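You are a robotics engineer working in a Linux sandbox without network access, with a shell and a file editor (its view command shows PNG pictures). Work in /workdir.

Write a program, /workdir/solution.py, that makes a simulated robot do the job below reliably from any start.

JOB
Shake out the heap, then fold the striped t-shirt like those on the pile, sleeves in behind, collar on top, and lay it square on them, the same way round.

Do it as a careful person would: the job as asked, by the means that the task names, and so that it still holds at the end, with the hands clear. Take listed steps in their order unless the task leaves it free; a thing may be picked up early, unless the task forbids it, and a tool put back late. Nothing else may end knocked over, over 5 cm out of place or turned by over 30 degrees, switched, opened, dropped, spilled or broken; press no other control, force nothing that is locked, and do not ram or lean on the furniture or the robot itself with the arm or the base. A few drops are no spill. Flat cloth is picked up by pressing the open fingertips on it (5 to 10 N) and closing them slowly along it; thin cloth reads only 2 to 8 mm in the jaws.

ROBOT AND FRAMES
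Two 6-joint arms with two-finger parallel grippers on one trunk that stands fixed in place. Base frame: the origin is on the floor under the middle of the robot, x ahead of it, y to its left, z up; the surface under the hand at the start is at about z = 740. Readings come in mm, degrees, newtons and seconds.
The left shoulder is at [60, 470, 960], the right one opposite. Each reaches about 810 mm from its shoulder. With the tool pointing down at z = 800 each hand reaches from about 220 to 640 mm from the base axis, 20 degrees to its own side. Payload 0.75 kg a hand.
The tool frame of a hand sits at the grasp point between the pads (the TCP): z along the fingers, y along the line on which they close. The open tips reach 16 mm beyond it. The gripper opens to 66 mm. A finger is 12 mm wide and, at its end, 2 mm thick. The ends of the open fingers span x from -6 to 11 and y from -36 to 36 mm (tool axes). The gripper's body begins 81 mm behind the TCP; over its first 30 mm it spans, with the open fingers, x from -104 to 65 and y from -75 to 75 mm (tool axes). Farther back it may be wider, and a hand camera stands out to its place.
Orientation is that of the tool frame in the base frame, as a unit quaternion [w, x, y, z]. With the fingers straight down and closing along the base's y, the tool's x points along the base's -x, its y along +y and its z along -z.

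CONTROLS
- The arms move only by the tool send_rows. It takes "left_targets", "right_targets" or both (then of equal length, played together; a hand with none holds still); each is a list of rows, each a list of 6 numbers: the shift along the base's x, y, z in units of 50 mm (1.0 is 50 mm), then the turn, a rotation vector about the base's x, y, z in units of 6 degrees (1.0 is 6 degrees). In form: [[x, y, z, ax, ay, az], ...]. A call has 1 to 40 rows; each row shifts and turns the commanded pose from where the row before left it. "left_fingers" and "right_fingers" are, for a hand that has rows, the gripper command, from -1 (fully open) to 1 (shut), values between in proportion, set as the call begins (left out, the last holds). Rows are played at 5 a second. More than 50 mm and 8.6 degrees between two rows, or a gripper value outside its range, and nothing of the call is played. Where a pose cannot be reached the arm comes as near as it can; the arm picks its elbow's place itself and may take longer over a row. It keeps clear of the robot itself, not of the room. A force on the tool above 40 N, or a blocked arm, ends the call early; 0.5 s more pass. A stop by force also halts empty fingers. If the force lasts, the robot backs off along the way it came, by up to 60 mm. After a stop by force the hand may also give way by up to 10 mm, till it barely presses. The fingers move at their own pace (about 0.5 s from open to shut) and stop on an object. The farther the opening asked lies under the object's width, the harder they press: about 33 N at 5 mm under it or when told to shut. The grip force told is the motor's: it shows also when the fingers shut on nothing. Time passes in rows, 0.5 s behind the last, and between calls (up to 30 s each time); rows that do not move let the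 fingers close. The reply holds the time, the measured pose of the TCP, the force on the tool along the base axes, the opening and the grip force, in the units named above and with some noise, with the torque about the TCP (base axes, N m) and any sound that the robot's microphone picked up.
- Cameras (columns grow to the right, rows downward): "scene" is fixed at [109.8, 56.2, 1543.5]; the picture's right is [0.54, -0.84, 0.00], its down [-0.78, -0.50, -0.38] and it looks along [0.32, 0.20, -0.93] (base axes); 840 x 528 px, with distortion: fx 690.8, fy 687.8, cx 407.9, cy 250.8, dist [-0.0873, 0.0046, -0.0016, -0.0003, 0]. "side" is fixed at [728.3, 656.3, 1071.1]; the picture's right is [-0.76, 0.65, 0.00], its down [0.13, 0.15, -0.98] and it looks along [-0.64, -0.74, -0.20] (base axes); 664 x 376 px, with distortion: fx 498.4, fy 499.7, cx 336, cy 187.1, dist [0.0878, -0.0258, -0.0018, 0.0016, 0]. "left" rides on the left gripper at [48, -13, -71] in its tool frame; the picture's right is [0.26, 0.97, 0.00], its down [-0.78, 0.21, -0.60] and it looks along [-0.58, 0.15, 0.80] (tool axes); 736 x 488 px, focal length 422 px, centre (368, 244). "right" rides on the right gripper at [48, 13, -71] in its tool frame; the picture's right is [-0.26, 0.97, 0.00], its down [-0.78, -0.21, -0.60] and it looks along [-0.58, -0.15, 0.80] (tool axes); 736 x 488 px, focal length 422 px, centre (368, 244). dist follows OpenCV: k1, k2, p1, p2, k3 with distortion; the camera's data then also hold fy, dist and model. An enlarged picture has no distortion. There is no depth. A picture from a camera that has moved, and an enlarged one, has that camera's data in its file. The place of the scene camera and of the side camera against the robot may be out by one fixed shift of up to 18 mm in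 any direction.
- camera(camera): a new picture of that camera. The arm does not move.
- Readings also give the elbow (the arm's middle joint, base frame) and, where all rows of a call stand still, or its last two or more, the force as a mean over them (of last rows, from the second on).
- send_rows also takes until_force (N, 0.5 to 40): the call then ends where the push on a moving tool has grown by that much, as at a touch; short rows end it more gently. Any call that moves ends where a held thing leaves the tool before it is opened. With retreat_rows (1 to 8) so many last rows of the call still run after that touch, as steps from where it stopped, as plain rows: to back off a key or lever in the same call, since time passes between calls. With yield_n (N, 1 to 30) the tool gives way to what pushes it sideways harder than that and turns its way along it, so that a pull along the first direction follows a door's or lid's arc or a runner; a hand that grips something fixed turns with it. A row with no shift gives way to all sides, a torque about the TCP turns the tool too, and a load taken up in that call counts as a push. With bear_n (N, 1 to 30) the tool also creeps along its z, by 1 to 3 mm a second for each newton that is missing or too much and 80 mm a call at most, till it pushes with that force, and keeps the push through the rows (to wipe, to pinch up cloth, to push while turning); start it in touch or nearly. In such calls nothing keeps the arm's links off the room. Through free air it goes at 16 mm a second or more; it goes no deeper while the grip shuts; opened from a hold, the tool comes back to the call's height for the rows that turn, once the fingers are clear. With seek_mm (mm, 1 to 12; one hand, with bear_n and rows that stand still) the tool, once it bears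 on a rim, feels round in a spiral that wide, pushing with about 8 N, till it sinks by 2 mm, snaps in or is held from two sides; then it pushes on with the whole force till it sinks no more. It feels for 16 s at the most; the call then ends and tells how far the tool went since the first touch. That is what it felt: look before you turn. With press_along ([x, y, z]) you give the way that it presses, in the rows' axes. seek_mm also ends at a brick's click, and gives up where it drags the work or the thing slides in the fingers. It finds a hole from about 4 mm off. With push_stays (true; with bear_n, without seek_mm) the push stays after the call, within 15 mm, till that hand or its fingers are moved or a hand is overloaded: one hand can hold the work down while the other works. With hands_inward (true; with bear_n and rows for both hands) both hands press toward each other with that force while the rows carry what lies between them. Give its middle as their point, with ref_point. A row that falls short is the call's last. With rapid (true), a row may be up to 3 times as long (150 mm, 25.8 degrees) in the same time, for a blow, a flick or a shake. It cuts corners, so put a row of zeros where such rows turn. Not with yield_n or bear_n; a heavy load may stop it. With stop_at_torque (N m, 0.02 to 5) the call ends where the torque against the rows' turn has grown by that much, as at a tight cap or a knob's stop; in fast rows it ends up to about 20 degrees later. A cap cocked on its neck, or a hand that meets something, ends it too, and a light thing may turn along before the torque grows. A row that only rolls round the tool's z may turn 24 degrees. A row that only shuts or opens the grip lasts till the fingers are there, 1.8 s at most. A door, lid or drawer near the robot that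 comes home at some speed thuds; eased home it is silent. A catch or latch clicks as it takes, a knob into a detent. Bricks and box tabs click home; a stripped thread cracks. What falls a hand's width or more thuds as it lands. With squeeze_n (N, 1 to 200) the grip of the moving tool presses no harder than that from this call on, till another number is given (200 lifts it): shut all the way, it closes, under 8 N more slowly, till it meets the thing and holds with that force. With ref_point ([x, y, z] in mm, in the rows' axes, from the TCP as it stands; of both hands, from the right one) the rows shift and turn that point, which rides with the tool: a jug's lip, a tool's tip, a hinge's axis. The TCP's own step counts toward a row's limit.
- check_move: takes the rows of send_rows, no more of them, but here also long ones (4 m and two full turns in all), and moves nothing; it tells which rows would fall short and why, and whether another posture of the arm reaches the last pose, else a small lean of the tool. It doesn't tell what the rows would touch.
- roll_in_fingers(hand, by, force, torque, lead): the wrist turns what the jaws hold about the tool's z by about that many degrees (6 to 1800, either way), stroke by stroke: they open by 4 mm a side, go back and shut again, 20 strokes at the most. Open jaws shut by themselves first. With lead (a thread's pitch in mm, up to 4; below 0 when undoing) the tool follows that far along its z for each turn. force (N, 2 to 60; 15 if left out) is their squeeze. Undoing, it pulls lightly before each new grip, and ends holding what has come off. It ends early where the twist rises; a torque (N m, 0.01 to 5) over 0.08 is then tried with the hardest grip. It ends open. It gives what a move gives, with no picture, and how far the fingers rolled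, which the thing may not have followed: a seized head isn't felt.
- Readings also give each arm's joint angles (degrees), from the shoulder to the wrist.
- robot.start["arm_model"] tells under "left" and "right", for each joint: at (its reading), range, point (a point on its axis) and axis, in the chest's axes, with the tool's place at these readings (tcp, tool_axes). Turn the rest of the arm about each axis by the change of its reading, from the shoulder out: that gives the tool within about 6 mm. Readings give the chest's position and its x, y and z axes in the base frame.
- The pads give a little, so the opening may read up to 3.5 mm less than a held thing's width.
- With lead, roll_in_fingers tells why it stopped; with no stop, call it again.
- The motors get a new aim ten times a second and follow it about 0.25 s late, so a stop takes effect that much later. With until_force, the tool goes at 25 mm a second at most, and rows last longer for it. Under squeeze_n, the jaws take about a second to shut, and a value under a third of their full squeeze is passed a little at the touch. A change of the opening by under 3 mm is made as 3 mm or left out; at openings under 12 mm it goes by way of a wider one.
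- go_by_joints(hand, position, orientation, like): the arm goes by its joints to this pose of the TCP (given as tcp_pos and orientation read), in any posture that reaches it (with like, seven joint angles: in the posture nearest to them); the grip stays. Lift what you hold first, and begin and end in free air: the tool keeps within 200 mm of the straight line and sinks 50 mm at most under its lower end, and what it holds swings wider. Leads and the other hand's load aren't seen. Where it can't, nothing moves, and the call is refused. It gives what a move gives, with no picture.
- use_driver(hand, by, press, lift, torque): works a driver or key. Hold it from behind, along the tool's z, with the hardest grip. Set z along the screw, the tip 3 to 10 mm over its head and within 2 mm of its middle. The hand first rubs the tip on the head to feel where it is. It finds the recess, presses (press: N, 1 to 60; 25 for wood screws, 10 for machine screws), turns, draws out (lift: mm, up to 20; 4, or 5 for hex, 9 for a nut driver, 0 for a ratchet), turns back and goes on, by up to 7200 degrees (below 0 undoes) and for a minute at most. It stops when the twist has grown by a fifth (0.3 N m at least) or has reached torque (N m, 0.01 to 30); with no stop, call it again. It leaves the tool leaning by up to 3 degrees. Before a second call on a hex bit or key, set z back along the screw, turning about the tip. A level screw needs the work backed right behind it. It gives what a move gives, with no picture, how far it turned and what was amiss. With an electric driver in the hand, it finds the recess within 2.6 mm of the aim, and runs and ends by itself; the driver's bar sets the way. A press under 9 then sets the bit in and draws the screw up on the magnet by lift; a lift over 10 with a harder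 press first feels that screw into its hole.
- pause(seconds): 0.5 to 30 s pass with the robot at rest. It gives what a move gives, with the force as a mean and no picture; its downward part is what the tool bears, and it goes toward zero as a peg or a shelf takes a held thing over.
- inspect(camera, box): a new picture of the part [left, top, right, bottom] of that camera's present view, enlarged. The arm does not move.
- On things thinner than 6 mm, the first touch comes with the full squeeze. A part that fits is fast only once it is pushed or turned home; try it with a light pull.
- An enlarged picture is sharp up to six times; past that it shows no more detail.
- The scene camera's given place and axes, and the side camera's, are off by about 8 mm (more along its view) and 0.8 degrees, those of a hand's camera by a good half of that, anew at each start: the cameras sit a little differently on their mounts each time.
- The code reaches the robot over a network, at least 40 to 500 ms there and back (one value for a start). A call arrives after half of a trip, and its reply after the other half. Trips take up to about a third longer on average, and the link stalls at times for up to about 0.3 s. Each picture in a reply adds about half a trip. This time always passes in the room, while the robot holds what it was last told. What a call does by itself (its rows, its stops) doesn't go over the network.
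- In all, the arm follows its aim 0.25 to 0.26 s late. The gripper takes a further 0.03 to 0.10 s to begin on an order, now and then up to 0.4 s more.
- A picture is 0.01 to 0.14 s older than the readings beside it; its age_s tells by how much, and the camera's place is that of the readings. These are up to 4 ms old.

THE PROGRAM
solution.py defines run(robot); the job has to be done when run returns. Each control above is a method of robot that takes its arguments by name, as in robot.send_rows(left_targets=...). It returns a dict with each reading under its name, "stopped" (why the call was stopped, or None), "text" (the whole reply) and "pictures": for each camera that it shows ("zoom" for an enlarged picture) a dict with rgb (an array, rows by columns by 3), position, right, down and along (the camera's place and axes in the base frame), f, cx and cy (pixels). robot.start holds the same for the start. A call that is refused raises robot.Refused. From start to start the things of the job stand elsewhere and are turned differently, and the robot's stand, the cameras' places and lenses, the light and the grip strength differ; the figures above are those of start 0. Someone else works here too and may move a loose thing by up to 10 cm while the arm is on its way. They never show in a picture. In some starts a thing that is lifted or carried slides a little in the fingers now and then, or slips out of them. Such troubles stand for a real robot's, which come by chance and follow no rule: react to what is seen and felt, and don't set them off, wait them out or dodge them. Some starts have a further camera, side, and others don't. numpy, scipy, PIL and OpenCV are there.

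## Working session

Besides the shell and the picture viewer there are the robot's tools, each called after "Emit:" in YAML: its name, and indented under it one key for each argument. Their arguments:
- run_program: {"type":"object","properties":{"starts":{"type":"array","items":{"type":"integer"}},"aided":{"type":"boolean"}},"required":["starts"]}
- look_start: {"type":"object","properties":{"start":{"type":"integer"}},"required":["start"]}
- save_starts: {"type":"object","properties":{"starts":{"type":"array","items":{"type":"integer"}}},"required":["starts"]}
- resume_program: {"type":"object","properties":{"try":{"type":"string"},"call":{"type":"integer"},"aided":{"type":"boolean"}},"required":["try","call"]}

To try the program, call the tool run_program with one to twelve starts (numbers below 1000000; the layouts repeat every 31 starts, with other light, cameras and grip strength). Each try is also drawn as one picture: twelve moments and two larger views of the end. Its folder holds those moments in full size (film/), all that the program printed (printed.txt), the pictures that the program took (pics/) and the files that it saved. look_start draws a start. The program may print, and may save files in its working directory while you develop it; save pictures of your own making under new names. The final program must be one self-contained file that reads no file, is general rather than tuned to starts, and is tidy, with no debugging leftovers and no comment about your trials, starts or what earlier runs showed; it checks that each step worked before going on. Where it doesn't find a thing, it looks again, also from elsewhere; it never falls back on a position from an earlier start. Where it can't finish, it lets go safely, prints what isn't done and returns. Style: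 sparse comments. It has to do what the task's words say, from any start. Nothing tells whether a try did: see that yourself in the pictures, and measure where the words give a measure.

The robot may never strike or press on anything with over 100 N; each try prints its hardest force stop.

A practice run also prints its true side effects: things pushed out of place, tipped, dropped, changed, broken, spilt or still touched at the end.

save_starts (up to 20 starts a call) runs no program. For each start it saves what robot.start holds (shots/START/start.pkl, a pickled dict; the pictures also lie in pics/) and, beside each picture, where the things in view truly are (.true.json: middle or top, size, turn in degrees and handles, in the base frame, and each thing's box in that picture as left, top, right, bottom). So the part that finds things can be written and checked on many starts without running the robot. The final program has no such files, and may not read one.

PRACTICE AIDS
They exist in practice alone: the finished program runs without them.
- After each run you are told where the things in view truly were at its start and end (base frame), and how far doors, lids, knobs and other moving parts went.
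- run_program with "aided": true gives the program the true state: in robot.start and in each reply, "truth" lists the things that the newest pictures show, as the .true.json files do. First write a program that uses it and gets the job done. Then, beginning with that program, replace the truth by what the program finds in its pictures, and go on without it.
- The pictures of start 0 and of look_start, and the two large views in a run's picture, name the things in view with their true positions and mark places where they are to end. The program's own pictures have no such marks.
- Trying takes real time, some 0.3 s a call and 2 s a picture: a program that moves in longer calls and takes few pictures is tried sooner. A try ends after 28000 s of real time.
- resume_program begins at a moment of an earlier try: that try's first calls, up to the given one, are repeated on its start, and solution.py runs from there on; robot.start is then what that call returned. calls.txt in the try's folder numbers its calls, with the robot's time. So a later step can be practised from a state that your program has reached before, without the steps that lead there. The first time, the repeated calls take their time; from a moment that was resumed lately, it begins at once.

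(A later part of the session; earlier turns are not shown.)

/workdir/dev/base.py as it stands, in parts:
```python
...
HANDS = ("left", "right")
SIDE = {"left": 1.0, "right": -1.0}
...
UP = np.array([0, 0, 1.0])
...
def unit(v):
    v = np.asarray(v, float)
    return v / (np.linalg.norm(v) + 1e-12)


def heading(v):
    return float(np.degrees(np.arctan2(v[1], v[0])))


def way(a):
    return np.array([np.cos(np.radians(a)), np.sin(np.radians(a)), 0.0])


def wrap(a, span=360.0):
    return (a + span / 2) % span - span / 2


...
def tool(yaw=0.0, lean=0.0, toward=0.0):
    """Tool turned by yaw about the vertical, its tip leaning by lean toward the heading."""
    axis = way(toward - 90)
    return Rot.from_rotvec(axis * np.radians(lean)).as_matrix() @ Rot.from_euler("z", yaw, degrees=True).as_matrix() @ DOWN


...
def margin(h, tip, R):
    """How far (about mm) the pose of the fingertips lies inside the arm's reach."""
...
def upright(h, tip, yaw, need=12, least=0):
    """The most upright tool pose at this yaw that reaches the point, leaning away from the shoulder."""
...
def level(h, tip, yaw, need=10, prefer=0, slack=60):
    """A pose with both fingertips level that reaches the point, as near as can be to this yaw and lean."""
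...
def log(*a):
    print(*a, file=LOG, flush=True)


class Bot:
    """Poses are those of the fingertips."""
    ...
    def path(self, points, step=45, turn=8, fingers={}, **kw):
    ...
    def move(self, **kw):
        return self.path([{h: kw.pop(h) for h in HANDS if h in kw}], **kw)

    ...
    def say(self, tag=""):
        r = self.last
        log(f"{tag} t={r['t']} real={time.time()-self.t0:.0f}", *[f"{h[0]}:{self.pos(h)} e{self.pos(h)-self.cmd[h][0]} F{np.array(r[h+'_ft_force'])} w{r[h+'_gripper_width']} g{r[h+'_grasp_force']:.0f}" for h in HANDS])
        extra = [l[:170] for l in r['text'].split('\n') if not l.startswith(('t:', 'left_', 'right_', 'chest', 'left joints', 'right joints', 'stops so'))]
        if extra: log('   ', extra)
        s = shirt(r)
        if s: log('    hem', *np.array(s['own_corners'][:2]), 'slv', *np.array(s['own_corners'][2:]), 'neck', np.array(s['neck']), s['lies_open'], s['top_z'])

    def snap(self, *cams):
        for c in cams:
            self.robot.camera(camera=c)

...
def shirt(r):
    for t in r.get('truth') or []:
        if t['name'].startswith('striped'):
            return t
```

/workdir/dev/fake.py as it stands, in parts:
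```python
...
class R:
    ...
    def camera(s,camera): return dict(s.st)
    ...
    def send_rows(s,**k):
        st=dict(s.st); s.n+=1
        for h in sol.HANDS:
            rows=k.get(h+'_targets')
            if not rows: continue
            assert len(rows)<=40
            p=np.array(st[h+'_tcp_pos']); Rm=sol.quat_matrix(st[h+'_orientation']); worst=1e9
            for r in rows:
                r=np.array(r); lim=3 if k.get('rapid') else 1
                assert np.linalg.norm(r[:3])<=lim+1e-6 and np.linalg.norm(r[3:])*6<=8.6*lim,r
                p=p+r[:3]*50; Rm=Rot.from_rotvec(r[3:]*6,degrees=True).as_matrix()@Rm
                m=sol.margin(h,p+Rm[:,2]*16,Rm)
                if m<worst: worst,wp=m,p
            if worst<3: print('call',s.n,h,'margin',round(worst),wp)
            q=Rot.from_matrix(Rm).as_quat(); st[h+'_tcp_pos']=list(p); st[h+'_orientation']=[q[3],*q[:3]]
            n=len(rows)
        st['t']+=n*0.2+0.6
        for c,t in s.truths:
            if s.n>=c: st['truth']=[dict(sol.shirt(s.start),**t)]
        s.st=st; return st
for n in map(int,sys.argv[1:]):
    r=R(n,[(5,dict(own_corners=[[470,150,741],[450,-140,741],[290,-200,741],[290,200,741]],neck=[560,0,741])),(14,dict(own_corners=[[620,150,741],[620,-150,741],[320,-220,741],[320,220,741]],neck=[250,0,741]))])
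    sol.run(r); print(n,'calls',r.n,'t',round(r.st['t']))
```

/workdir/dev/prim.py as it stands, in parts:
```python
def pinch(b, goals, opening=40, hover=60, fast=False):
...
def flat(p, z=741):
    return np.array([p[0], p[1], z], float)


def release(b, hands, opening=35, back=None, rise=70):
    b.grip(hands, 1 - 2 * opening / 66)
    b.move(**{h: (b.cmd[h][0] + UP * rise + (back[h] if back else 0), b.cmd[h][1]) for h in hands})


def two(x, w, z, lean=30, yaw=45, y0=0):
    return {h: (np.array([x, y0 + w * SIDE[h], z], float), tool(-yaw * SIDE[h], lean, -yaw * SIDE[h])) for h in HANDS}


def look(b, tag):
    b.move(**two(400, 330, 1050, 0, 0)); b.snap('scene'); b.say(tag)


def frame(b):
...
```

View /workdir/view/m.jpg

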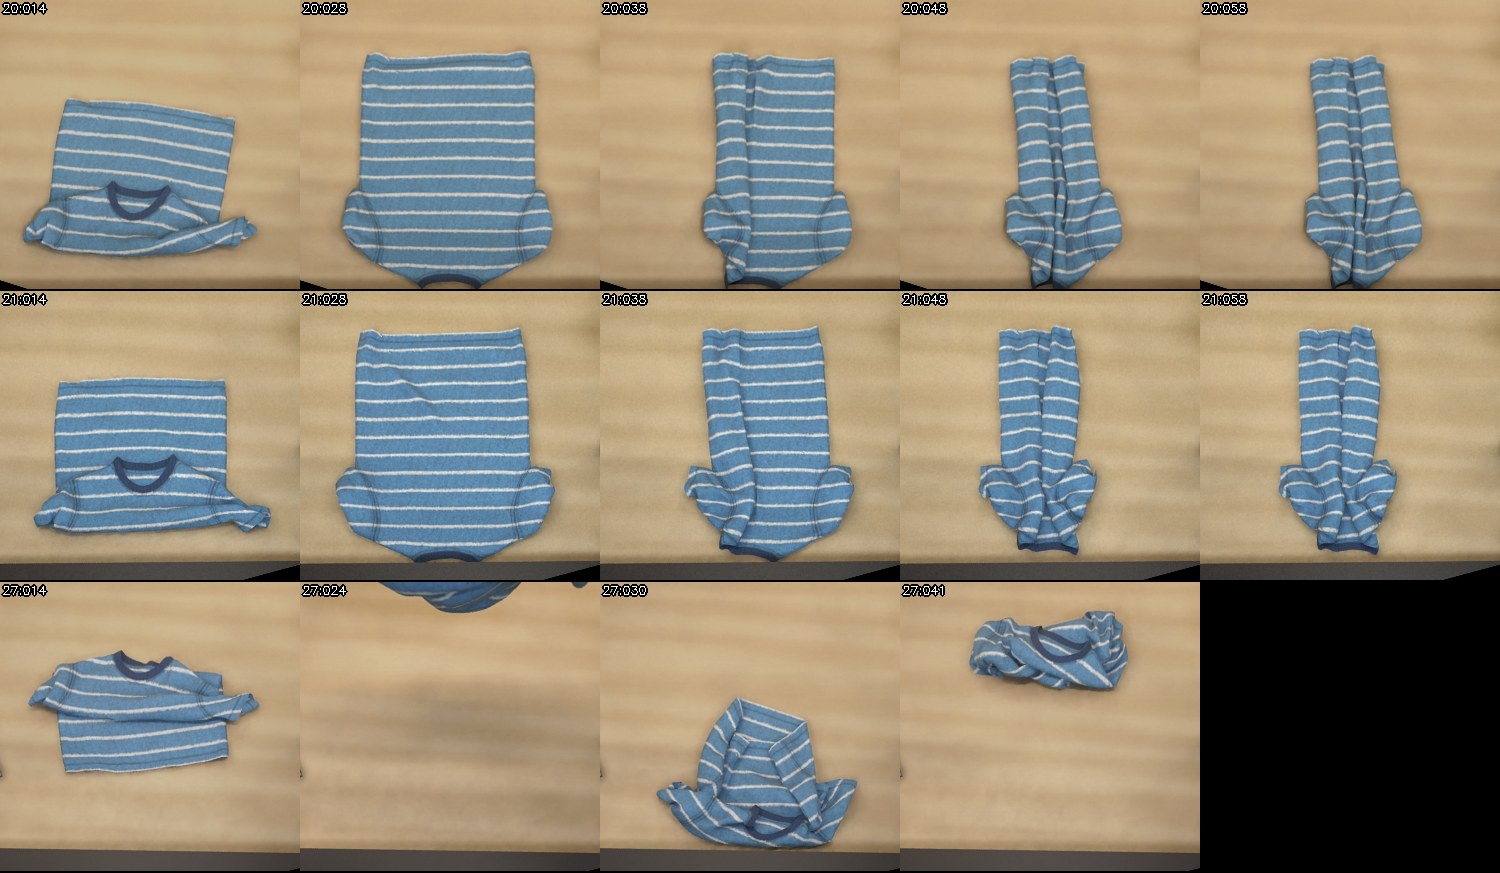

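```bash
cd /workdir; cat > dev/lay.py <<'E'
import json,glob,numpy as np
for s in range(31):
    T={}
    for k in (s,s+31):
        for f in glob.glob(f'shots/{k}/pics/*.true.json'):
            for t in json.load(open(f))['things']: T[t['name']]=t
    h=T.get('striped t-shirt'); p=T.get('t-shirt board'); g=T.get('green shorts'); y=T.get('yo-yo')
    tip=max(g['corners'],key=lambda c:c[1]) if g else None
    o=[(n[:7],[int(v) for v in t['centre'][:2]]) for n,t in T.items() if not any(k in n for k in('t-shirt','shorts'))]
    a=np.degrees(np.arctan2(h['neck'][1]-h['centre'][1],h['neck'][0]-h['centre'][0]))
    print(s,'heap',[int(v) for v in h['centre'][:2]],int(a),'pile',p and [int(v) for v in p['centre'][:2]],p and int(p['yaw']),'tip',tip and [int(v) for v in tip[:2]],*[f'{n}{c}' for n,c in o if c[1]>-520])
E
python3 dev/lay.py; ls runs/006_start9; grep -i -n "board" runs/006_start9/*.txt runs/006_start9/*.json | cut -c1-300 | head
```

```text
0 heap [434, 156] -32 pile [392, 506] -84 tip [406, -185] yo-yo[240, -220] whistle[213, -341]
1 heap [457, -31] -7 pile [331, 319] -112 tip [406, -385] yo-yo[240, -420]
2 heap [472, 54] -35 pile [315, 447] -84 tip None yo-yo[240, -320]
3 heap [446, -142] -14 pile [423, 316] -109 tip [456, -435] yo-yo[290, -470]
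4 heap [432, 158] -5 pile [388, 488] -106 tip [406, -235] yo-yo[240, -270] whistle[213, -391]
5 heap [445, -12] -26 pile [375, 437] -95 tip [406, -285] yo-yo[240, -320]
6 heap [483, -6] -20 pile [391, 466] -73 tip [406, -285] whistle[213, -441] yo-yo[240, -320]
7 heap [498, -81] -13 pile [376, 262] -90 tip [456, -435] yo-yo[290, -470]
8 heap [454, 79] -8 pile [323, 439] -88 tip [406, -285] yo-yo[240, -320] whistle[213, -441]
9 heap [412, 65] -23 pile [346, 408] -99 tip [406, -285] yo-yo[240, -320] whistle[213, -441]
10 heap [376, 78] -17 pile [383, 439] -78 tip [406, -285] yo-yo[240, -320]
11 heap [429, 143] -38 pile [328, 597] -95 tip [406, -135] yo-yo[240, -170] whistle[213, -291]
12 heap [440, -25] 8 pile [364, 334] -114 tip [406, -385] yo-yo[240, -420]
13 heap [441, 90] -25 pile [361, 419] -79 tip [406, -285] yo-yo[240, -320] whistle[213, -441]
14 heap [441, 166] 6 pile [331, 557] -97 tip [406, -185] yo-yo[240, -220] whistle[213, -341]
15 heap [468, 139] -29 pile [391, 564] -107 tip [406, -135] yo-yo[240, -170]
16 heap [444, 115] -9 pile [390, 540] -90 tip [406, -185] yo-yo[240, -220]
17 heap [416, -12] -23 pile None None tip [406, -285] yo-yo[240, -320] whistle[213, -441]
18 heap [482, 136] -7 pile [389, 498] -106 tip [406, -235] yo-yo[240, -270]
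19 heap [460, 116] 8 pile [338, 477] -102 tip [406, -235] yo-yo[240, -270] whistle[213, -391]
20 heap [371, 9] -22 pile [399, 424] -99 tip [406, -285] yo-yo[240, -320] whistle[213, -441]
21 heap [421, -4] -8 pile [382, 465] -120 tip [406, -285] yo-yo[240, -320] whistle[213, -441]
22 heap [437, 51] -35 pile [337, 427] -64 tip [406, -285] yo-yo[240, -320] whistle[213, -441]
23 heap [480, 105] -9 pile [369, 515] -118 tip [406, -185] yo-yo[240, -220] whistle[213, -341]
24 heap [503, -156] -14 pile [355, 277] -90 tip [456, -435] yo-yo[290, -470]
25 heap [442, -118] -7 pile [388, 353] -90 tip [406, -385] yo-yo[240, -420]
26 heap [454, 227] -3 pile [364, 568] -74 tip [406, -135] yo-yo[240, -170] whistle[213, -291]
27 heap [453, 12] -25 pile [398, 440] -66 tip [406, -285] yo-yo[240, -320] whistle[213, -441]
28 heap [456, -15] -17 pile [336, 419] -61 tip [406, -285] yo-yo[240, -320] whistle[213, -441]
29 heap [475, -154] -27 pile [405, 305] -84 tip [456, -435] yo-yo[290, -470]
30 heap [431, 184] -37 pile [324, 522] -101 tip [406, -185] yo-yo[240, -220]
calls.txt
film
film.png
log.txt
pics
printed.txt
solution.pygrep: runs/006_start9/*.json: No such file or directory
```

View /workdir/start0/pics/000_side.png

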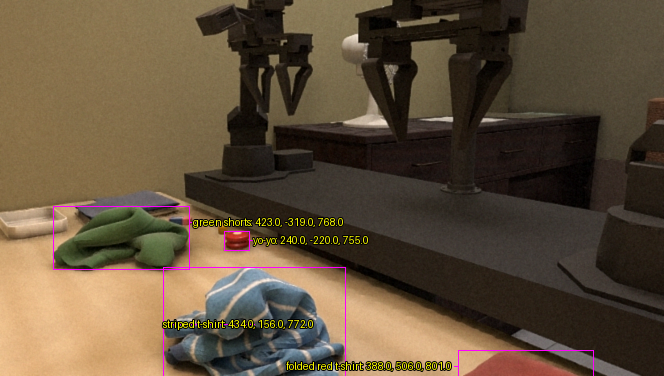

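```bash
cd /workdir; cat > dev/e4.py <<'E'

def pair(x, w, z, yl, yr, lean=0, ll=None, y0=0):
    ll = -45 if ll is None else ll
    while lean < 72 and margin('left', [x, y0 + w, z], tool(yl, lean, ll)) < 12:
        lean += 2
    return {'left': (np.array([x, y0 + w, z], float), tool(yl, lean, ll)), 'right': (np.array([x, y0 - w, z], float), tool(yr, lean, -ll))}


def shake(b, make, z, depth, times=2):
    top = make(z); low = {h: (p - UP * depth, R) for h, (p, R) in top.items()}
    b.path([low, low, top, top] * times, step=150, turn=24, rapid=True); b.say('shaken')


def aim(h, tip, yaw, lean=(0, 0), need=8, most=36):
    """Pose at this yaw whose lean vector is nearest to the wanted one and that reaches the point."""
    best = None
    for lx in range(-most, most + 1, 3):
        for ly in range(-most, most + 1, 3):
            a = np.hypot(lx, ly)
            cost = np.hypot(lx - lean[0], ly - lean[1])
            if a > most or (best and cost > best[0]): continue
            R = tool(yaw, a, heading([lx, ly]))
            cost += 20 * max(0, need - margin(h, tip, R))
            if best is None or cost < best[0]: best = (cost, R)
    return best[1]


class Fr:
    def __init__(s, b):
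        t = shirt(b.last)
        H0, H1 = flat(t['own_corners'][0]), flat(t['own_corners'][1])
        s.o = (H0 + H1) / 2; s.v = unit(H0 - H1); s.u = np.cross(s.v, UP)
        n = flat(t['neck'])
        if (n - s.o) @ s.u < 0: s.u = -s.u
        s.u = unit(n - s.o); s.v = np.cross(UP, s.u) * np.sign(s.u[0])
        s.L = np.linalg.norm(n - s.o); s.yaw = heading(s.v) - 90
        s.neck = n
        log('frame', s.o, s.u * 100, s.L)
    def __call__(s, a, v, z=0):
        return s.o + s.u * a + s.v * v + UP * z


def thing(b, name):
    for t in b.last.get('truth') or []:
        if name in t['name']: return t


def sleeve_over(b, F, h, kind, a=300, v=176):
    k = SIDE[h]; y = F.yaw + (0 if kind == 'perp' else -90 * k)
    P = F(a, v * k)
    pinch(b, {h: (P, level(h, P, y, prefer=0 if kind == 'perp' else 20))}, opening=34)
    d = v - 94
    pts = [(v - 15, 45), (94, d + 15), (94 - d * 0.8, d * 0.9), (94 - d - 2, 50), (94 - d - 2, 22)]
    b.path([{h: (F(a, w * k, z), aim(h, F(a, w * k, z), y, (0, k * 25 * min(1, i / 3))))} for i, (w, z) in enumerate(pts)], step=30); b.say('sleeve')
    release(b, [h], 30)


def hem_over(b, F, h, opening=None, high=85):
    k = SIDE[h]
    if opening:
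        P = F(16, (148 - opening / 2) * k)
        pinch(b, {h: (P, level(h, P, F.yaw - 10 * k))}, opening=opening)
    y = F.yaw - 10 * k
    pts = [(110, 45), (62, high), (45, 55), (50, 20)]
    b.path([{h: (F(20, w * k, z), aim(h, F(20, w * k, z), y, (25, 10 * k)))} for w, z in pts], step=30); b.say('hemflap')
    release(b, [h], 30, back={h: F.v * k * 0})


def both_over(b, F, h):
    k = SIDE[h]; o = HANDS[h == 'left']
    PH, PS = F(16, 130 * k), F(325, 168 * k)
    pinch(b, {h: (PH, level(h, PH, F.yaw - 10 * k)), o: (PS, level(o, PS, 75 * k, prefer=30, need=4))}, opening=34)
    A = [(110, 45), (62, 85), (45, 55), (50, 20)]; B = [(145, 50), (80, 105), (25, 70), (18, 22)]
    b.path([{h: (F(20, w * k, z), aim(h, F(20, w * k, z), F.yaw - 10 * k, (25, 10 * k))), o: (F(325, w2 * k, z2), aim(o, F(325, w2 * k, z2), 75 * k, (0, 0)))} for (w, z), (w2, z2) in zip(A, B)], step=30); b.say('both')
    release(b, HANDS, 30)


def under(b, F, h, style):
    k = SIDE[h]; o = HANDS[h == 'left']
    a0, a1 = 22, F.L - 45
    P = {h: F(a1, 94 * k), o: F(a0, 94 * k)}
    pinch(b, {g: (P[g], level(g, P[g], F.yaw, slack=10, need=4)) for g in HANDS}, opening=34)
    pts = [[(-60, 70), (-140, 135), (-120, 105), (-50, 42), (0, 14)], [(-60, 70), (-150, 135), (-175, 110), (-70, 30), (0, 12)]][style]
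    b.path([{g: (P[g] + F.v * k * w + UP * z, aim(g, P[g] + F.v * k * w + UP * z, F.yaw, (0, -k * 25 * (i > 1)))) for g in HANDS} for i, (w, z) in enumerate(pts)], step=30); b.say('under')
    release(b, HANDS, 22)
    F.o = F.o + F.v * k * 8


def cross_hem(b, F):
    P = {h: F(22, 70 * SIDE[h]) for h in HANDS}
    pinch(b, {h: (P[h], level(h, P[h], F.yaw - 45 * SIDE[h], prefer=28)) for h in HANDS}, opening=36)
    pts = [(45, 55), (130, 150), (215, 185), (300, 130), (345, 60), (352, 26)]
    b.path([{h: (F(a, 72 * SIDE[h], z), aim(h, F(a, 72 * SIDE[h], z), F.yaw - 45 * SIDE[h], (18 - 3 * i, -22 * SIDE[h]))) for h in HANDS} for i, (a, z) in enumerate(pts)], step=35); b.say('crossed')
    release(b, HANDS, 28)
    return F(200, 0), -F.u


def cross_collar(b, F):
    a = F.L - 38
    P = {h: F(a, 70 * SIDE[h]) for h in HANDS}
    pinch(b, {h: (P[h], level(h, P[h], F.yaw - 80 * SIDE[h], prefer=20)) for h in HANDS}, opening=36)
    x0 = P['left'][0]
    pts = [(5, 70), (25, 170), (60, 215), (150, 185), (225, 90), (245, 28)]
    b.path([{h: (F(a - d, 72 * SIDE[h], z), aim(h, F(a - d, 72 * SIDE[h], z), F.yaw - 80 * SIDE[h], (-8, -22 * SIDE[h]))) for h in HANDS} for d, z in pts], step=35); b.say('crossed')
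    release(b, HANDS, 28)
    return None, F.u


def cross_under(b, F):
    a = F.L - 222
    P = {h: F(a, 70 * SIDE[h]) for h in HANDS}
    pinch(b, {h: (P[h], level(h, P[h], F.yaw - 90 * SIDE[h], prefer=20, slack=10)) for h in HANDS}, opening=36)
    pts = [(60, 80), (170, 200), (150, 160), (30, 50), (-30, 16)]
    b.path([{h: (F(a + d, 72 * SIDE[h], z), aim(h, F(a + d, 72 * SIDE[h], z), F.yaw - 90 * SIDE[h], (15, -22 * SIDE[h]))) for h in HANDS} for d, z in pts], step=35); b.say('crossed')
    release(b, HANDS, 24)


def blue(b, z=750):
    p = b.robot.camera(camera='scene')['pictures']['scene']
    X, Y = np.meshgrid(np.arange(170, 700, 2.), np.arange(-280, 300, 2.), indexing='ij')
    d = np.stack([X, Y, X * 0 + z], -1) - p['position']; x = d @ p['right'] / (d @ p['along']); y = d @ p['down'] / (d @ p['along'])
    k = p['dist']; r2 = x * x + y * y; f = 1 + k[0] * r2 + k[1] * r2 * r2
    im = cv2.remap(p['rgb'], (x * f * p['f'] + p['cx']).astype('f4'), (y * f * p['fy'] + p['cy']).astype('f4'), cv2.INTER_LINEAR).astype(float)
    m = cv2.morphologyEx((im[..., 2] > im[..., 0] * 1.25 + 5).astype('u1'), cv2.MORPH_CLOSE, np.ones((7, 7)))
    m = cv2.morphologyEx(m, cv2.MORPH_OPEN, np.ones((5, 5))) > 0
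    return np.stack([X[m], Y[m], X[m] * 0 + 741], 1)


def bundle(b, F):
    b.move(**two(400, 330, 1050, 0, 0))
    pts = blue(b); b.say('bundle')
    f = F.u * np.sign(F.u[0])
    a, v = pts @ f, pts @ F.v
    v0, v1 = np.percentile(v, [3, 97]); mid = abs(v - (v0 + v1) / 2) < 40
    a0, a1 = np.percentile(a[mid], [1, 99])
    log('bundle', a0, a1, v0, v1)
    return (lambda s, w: f * s + F.v * w + UP * 741), a0, a1, v0, v1


def hang_move(b, P, yaw, sgn, over, pile):
    h = 'left'
    pinch(b, {h: (P, level(h, P, yaw - 90, slack=15))}, opening=40)
    c = np.array([*pile['centre'][:2], 811.0]); f = way(pile['yaw'] + 90); y = pile['yaw']
    b.path([{h: (P + way(yaw) * sgn * 90 + UP * 120, aim(h, P + way(yaw) * sgn * 90 + UP * 120, yaw - 90))}, {h: (P + way(yaw) * sgn * 170 + UP * 330, aim(h, P + way(yaw) * sgn * 170 + UP * 330, yaw - 90, most=60))}], step=35)
    b.snap('side')
    pts = [(150, 262), (150, 170), (20, 60), (-100, 22)] if over else [(125, 262), (115, 225), (0, 90), (-100, 22)]
    b.path([{h: (c + f * a + UP * z, aim(h, c + f * a + UP * z, y, tuple(f[:2] * 10 * i), most=60 if i == 0 else 36))} for i, (a, z) in enumerate(pts)], step=35); b.say('placed')
    b.snap('side')
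    release(b, [h], 24, back={h: -f * 30})


def drag_move(b, P, yaw, pile):
    h = 'left'
    pinch(b, {h: (P, level(h, P, yaw, slack=15))}, opening=40)
    c = np.array([*pile['centre'][:2], 811.0]); l = way(pile['yaw'] + 180); y = pile['yaw'] + 90
    q = c - l * 170
    pts = [(P + UP * 40, yaw), (q - UP * 10, y), (c - l * 110 + UP * 55, y), (c + UP * 45, y), (c + l * 80 + UP * 22, y)]
    b.path([{h: (p, aim(h, p, w, tuple(-l[:2] * 20)))} for p, w in pts], step=30); b.say('placed')
    b.snap('side')
    release(b, [h], 24, back={h: l * 30})


def run(robot):
    b = Bot(robot)
    s = shirt(robot.start)
    A, B = np.array(s['own_corners'][2]), np.array(s['own_corners'][3])
    c = np.array(s['centre'])
    var = {445: 0, 483: 1, 454: 2, 412: 3, 376: 4, 441: 5, 416: 6, 371: 7, 421: 8, 437: 9, 453: 10, 456: 11}[int(round(c[0]))]
    log('variant', var)
    A = A + unit((c-A)*[1,1,0])*14; B = B + unit((c-B)*[1,1,0])*10
    ya, yb = wrap(heading(A-c), 180), wrap(heading(B-c), 180)
    pinch(b, {'left': (B, upright('left', B, yb)), 'right': (A, upright('right', A, ya))}, hover=130, opening=40)
    hang = lambda x, z, lean=25, w=205: pair(x, w, z, -90, -90, lean, -60)
    b.path([{h: (b.cmd[h][0] + UP * 100, b.cmd[h][1]) for h in HANDS}, hang(430, 1190)]); b.say('high')
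    shake(b, lambda z: hang(430, z), 1190, 140)
    b.path([hang(540, 1040), hang(290, 770, 10)]); b.say('laid')
    release(b, HANDS, 50)
    look(b, 'first')
    pile = thing(b, 'red t-shirt')
    neck, u, v, H, S = frame(b)
    v = unit(H['left'] - H['right']); u = np.cross(v, UP)
    P = {h: H[h] - u * 14 - v * SIDE[h] * 20 for h in HANDS}
    pinch(b, {h: (P[h], level(h, P[h], 0)) for h in HANDS})
    hem = lambda x, z, lean=30: pair(x, 136, z, -30, 30, lean, -30)
    b.path([hem(400, 900, 15), hem(420, 1260)]); b.say('high')
    shake(b, lambda z: hem(420, z), 1260, 100, 1)
    if var < 8:
        b.path([hem(200, 1200), hem(205, 1155), hem(570, 800), hem(605, 760)]); b.say('laid')
        if var in (0, 1):
            b.snap('scene'); F = Fr(b); F.o = F.o - F.u * 10; F.L += 10
            for h in HANDS:
                hem_over(b, F, h, high=[85, 110][var]); b.move(**{h: two(400, 330, 1050, 0, 0)[h]})
            look(b, 'hems')
        else:
            release(b, HANDS)
            look(b, 'second'); F = Fr(b)
        for h in HANDS:
            if var in (6, 7):
                both_over(b, F, h)
            else:
                sleeve_over(b, F, h, 'perp' if var % 2 == 0 else 'par')
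                if var > 1:
                    if h == 'left': look(b, 'sleeve')
                    hem_over(b, F, h, opening=26 if var < 4 else 38)
            look(b, 'side')
        if var in (0, 2, 3, 6):
            cross_hem(b, F)
            at, a0, a1, v0, v1 = bundle(b, F)
            hang_move(b, at(a1 - 18, (v0 + v1) / 2), F.yaw, -1, var != 3, pile)
        else:
            cross_collar(b, F)
            at, a0, a1, v0, v1 = bundle(b, F)
            if var in (1, 4):
                drag_move(b, at((a0 + a1) / 2, v1 - 18), F.yaw, pile)
            else:
                hang_move(b, at(a0 + 18, (v0 + v1) / 2), F.yaw, 1, var == 5, pile)
    else:
        b.path([hem(610, 1230), hem(615, 1160), hem(275, 805, 10), hem(235, 762, 0)]); b.say('laid')
        release(b, HANDS)
        look(b, 'second'); F = Fr(b)
        for h in HANDS:
            under(b, F, h, var % 2)
            look(b, 'side')
        if var < 11:
            cross_under(b, F)
            at, a0, a1, v0, v1 = bundle(b, F)
            if var == 8:
                drag_move(b, at((a0 + a1) / 2, v1 - 18), F.yaw, pile)
            else:
                hang_move(b, at(a0 + 18, (v0 + v1) / 2), F.yaw, 1, True, pile)
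        else:
            hang_move(b, F(F.L - 222, 0), F.yaw, 1, True, pile)
    b.move(left=([250, 120, 1100], tool(0)), right=([300, -400, 1100], tool(0))); b.snap('scene', 'side'); b.say('end')
E
cat dev/base.py dev/prim.py dev/e4.py > solution.py
python3 - <<'E'
import re
s=open('/workdir/dev/fake.py').read()
s=s.replace("for n in map(int,sys.argv[1:]):","for n in map(int,sys.argv[1:]):\n    up=n in (21,22,27,28)")
s=s.replace("(14,dict(own_corners=[[620,150,741],[620,-150,741],[320,-220,741],[320,220,741]],neck=[250,0,741]))","(12,dict(own_corners=[[620-400*up,150,741],[620-400*up,-150,741],[320,-220,741],[320,220,741]],neck=[200+435*up,0,741]))")
s=s.replace("st['truth']=[dict(sol.shirt(s.start),**t)]","st['truth']=[dict(sol.shirt(s.start),**t),dict(name='folded red t-shirt',centre=[380,440,801],yaw=-95)]")
s=s.replace("    sol.run(r)","    sol.blue=lambda b:np.array([[x,y,741.] for x in range(230,450,5) for y in range(-95,95,5)])\n    sol.run(r)")
open('/workdir/dev/fake.py','w').write(s)
E
time python3 dev/fake.py 5 6 8 9 10 13 17 20 21 22 27 28
```

```text
call 52 left margin -17 [244. 452. 918.]
call 53 left margin -6 [244. 426. 933.]
5 calls 53 t 102
6 calls 52 t 101
call 59 left margin -17 [244. 452. 918.]
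call 60 left margin -6 [244. 426. 933.]
8 calls 60 t 111
call 59 left margin -17 [244. 452. 918.]
call 60 left margin -6 [244. 426. 933.]
9 calls 60 t 114
10 calls 59 t 106
call 59 left margin -17 [244. 452. 918.]
call 60 left margin -6 [244. 426. 933.]
13 calls 60 t 115
call 46 left margin -17 [244. 452. 918.]
call 47 left margin -6 [244. 426. 933.]
17 calls 47 t 93
call 46 left margin -17 [244. 452. 918.]
call 47 left margin -6 [244. 426. 933.]
20 calls 47 t 94
call 22 left margin -22 [583. -40. 889.]
call 29 right margin -28 [584.  48. 889.]
21 calls 46 t 92
call 22 left margin -44 [584. -74. 864.]
call 29 right margin -49 [584.  82. 864.]
call 46 left margin -17 [244. 452. 918.]
call 47 left margin -6 [244. 426. 933.]
22 calls 47 t 98
call 22 left margin -22 [583. -40. 889.]
call 29 right margin -28 [584.  48. 889.]
call 46 left margin -17 [244. 452. 918.]
call 47 left margin -6 [244. 426. 933.]
27 calls 47 t 97
call 22 left margin -44 [584. -74. 864.]
call 29 right margin -49 [584.  82. 864.]
call 39 left margin -17 [244. 452. 918.]
call 40 left margin -6 [244. 426. 933.]
28 calls 40 t 84
real	0m7.323s
user	0m7.025s
sys	0m0.188s
```

```bash
cd /workdir; python3 - <<'E'
s=open('dev/e4.py').read()
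s=s.replace("F.yaw, (0, -k * 25 * (i > 1))))","F.yaw, (0, -k * 25 * (i > 1)), most=60 if z > 80 else 36))")
s=s.replace("tuple(f[:2] * 10 * i), most=60 if i == 0 else 36)","tuple(f[:2] * 10 * i), need=35, most=60 if i == 0 else 36)")
s=s.replace("release(b, [h], 24, back={h: -f * 30})","release(b, [h], 24, back={h: -f * 20})")
open('dev/e4.py','w').write(s)
E
cat dev/base.py dev/prim.py dev/e4.py > solution.py; python3 dev/fake.py 5 21 22
```

```text
5 calls 53 t 102
21 calls 46 t 92
22 calls 47 t 98
```

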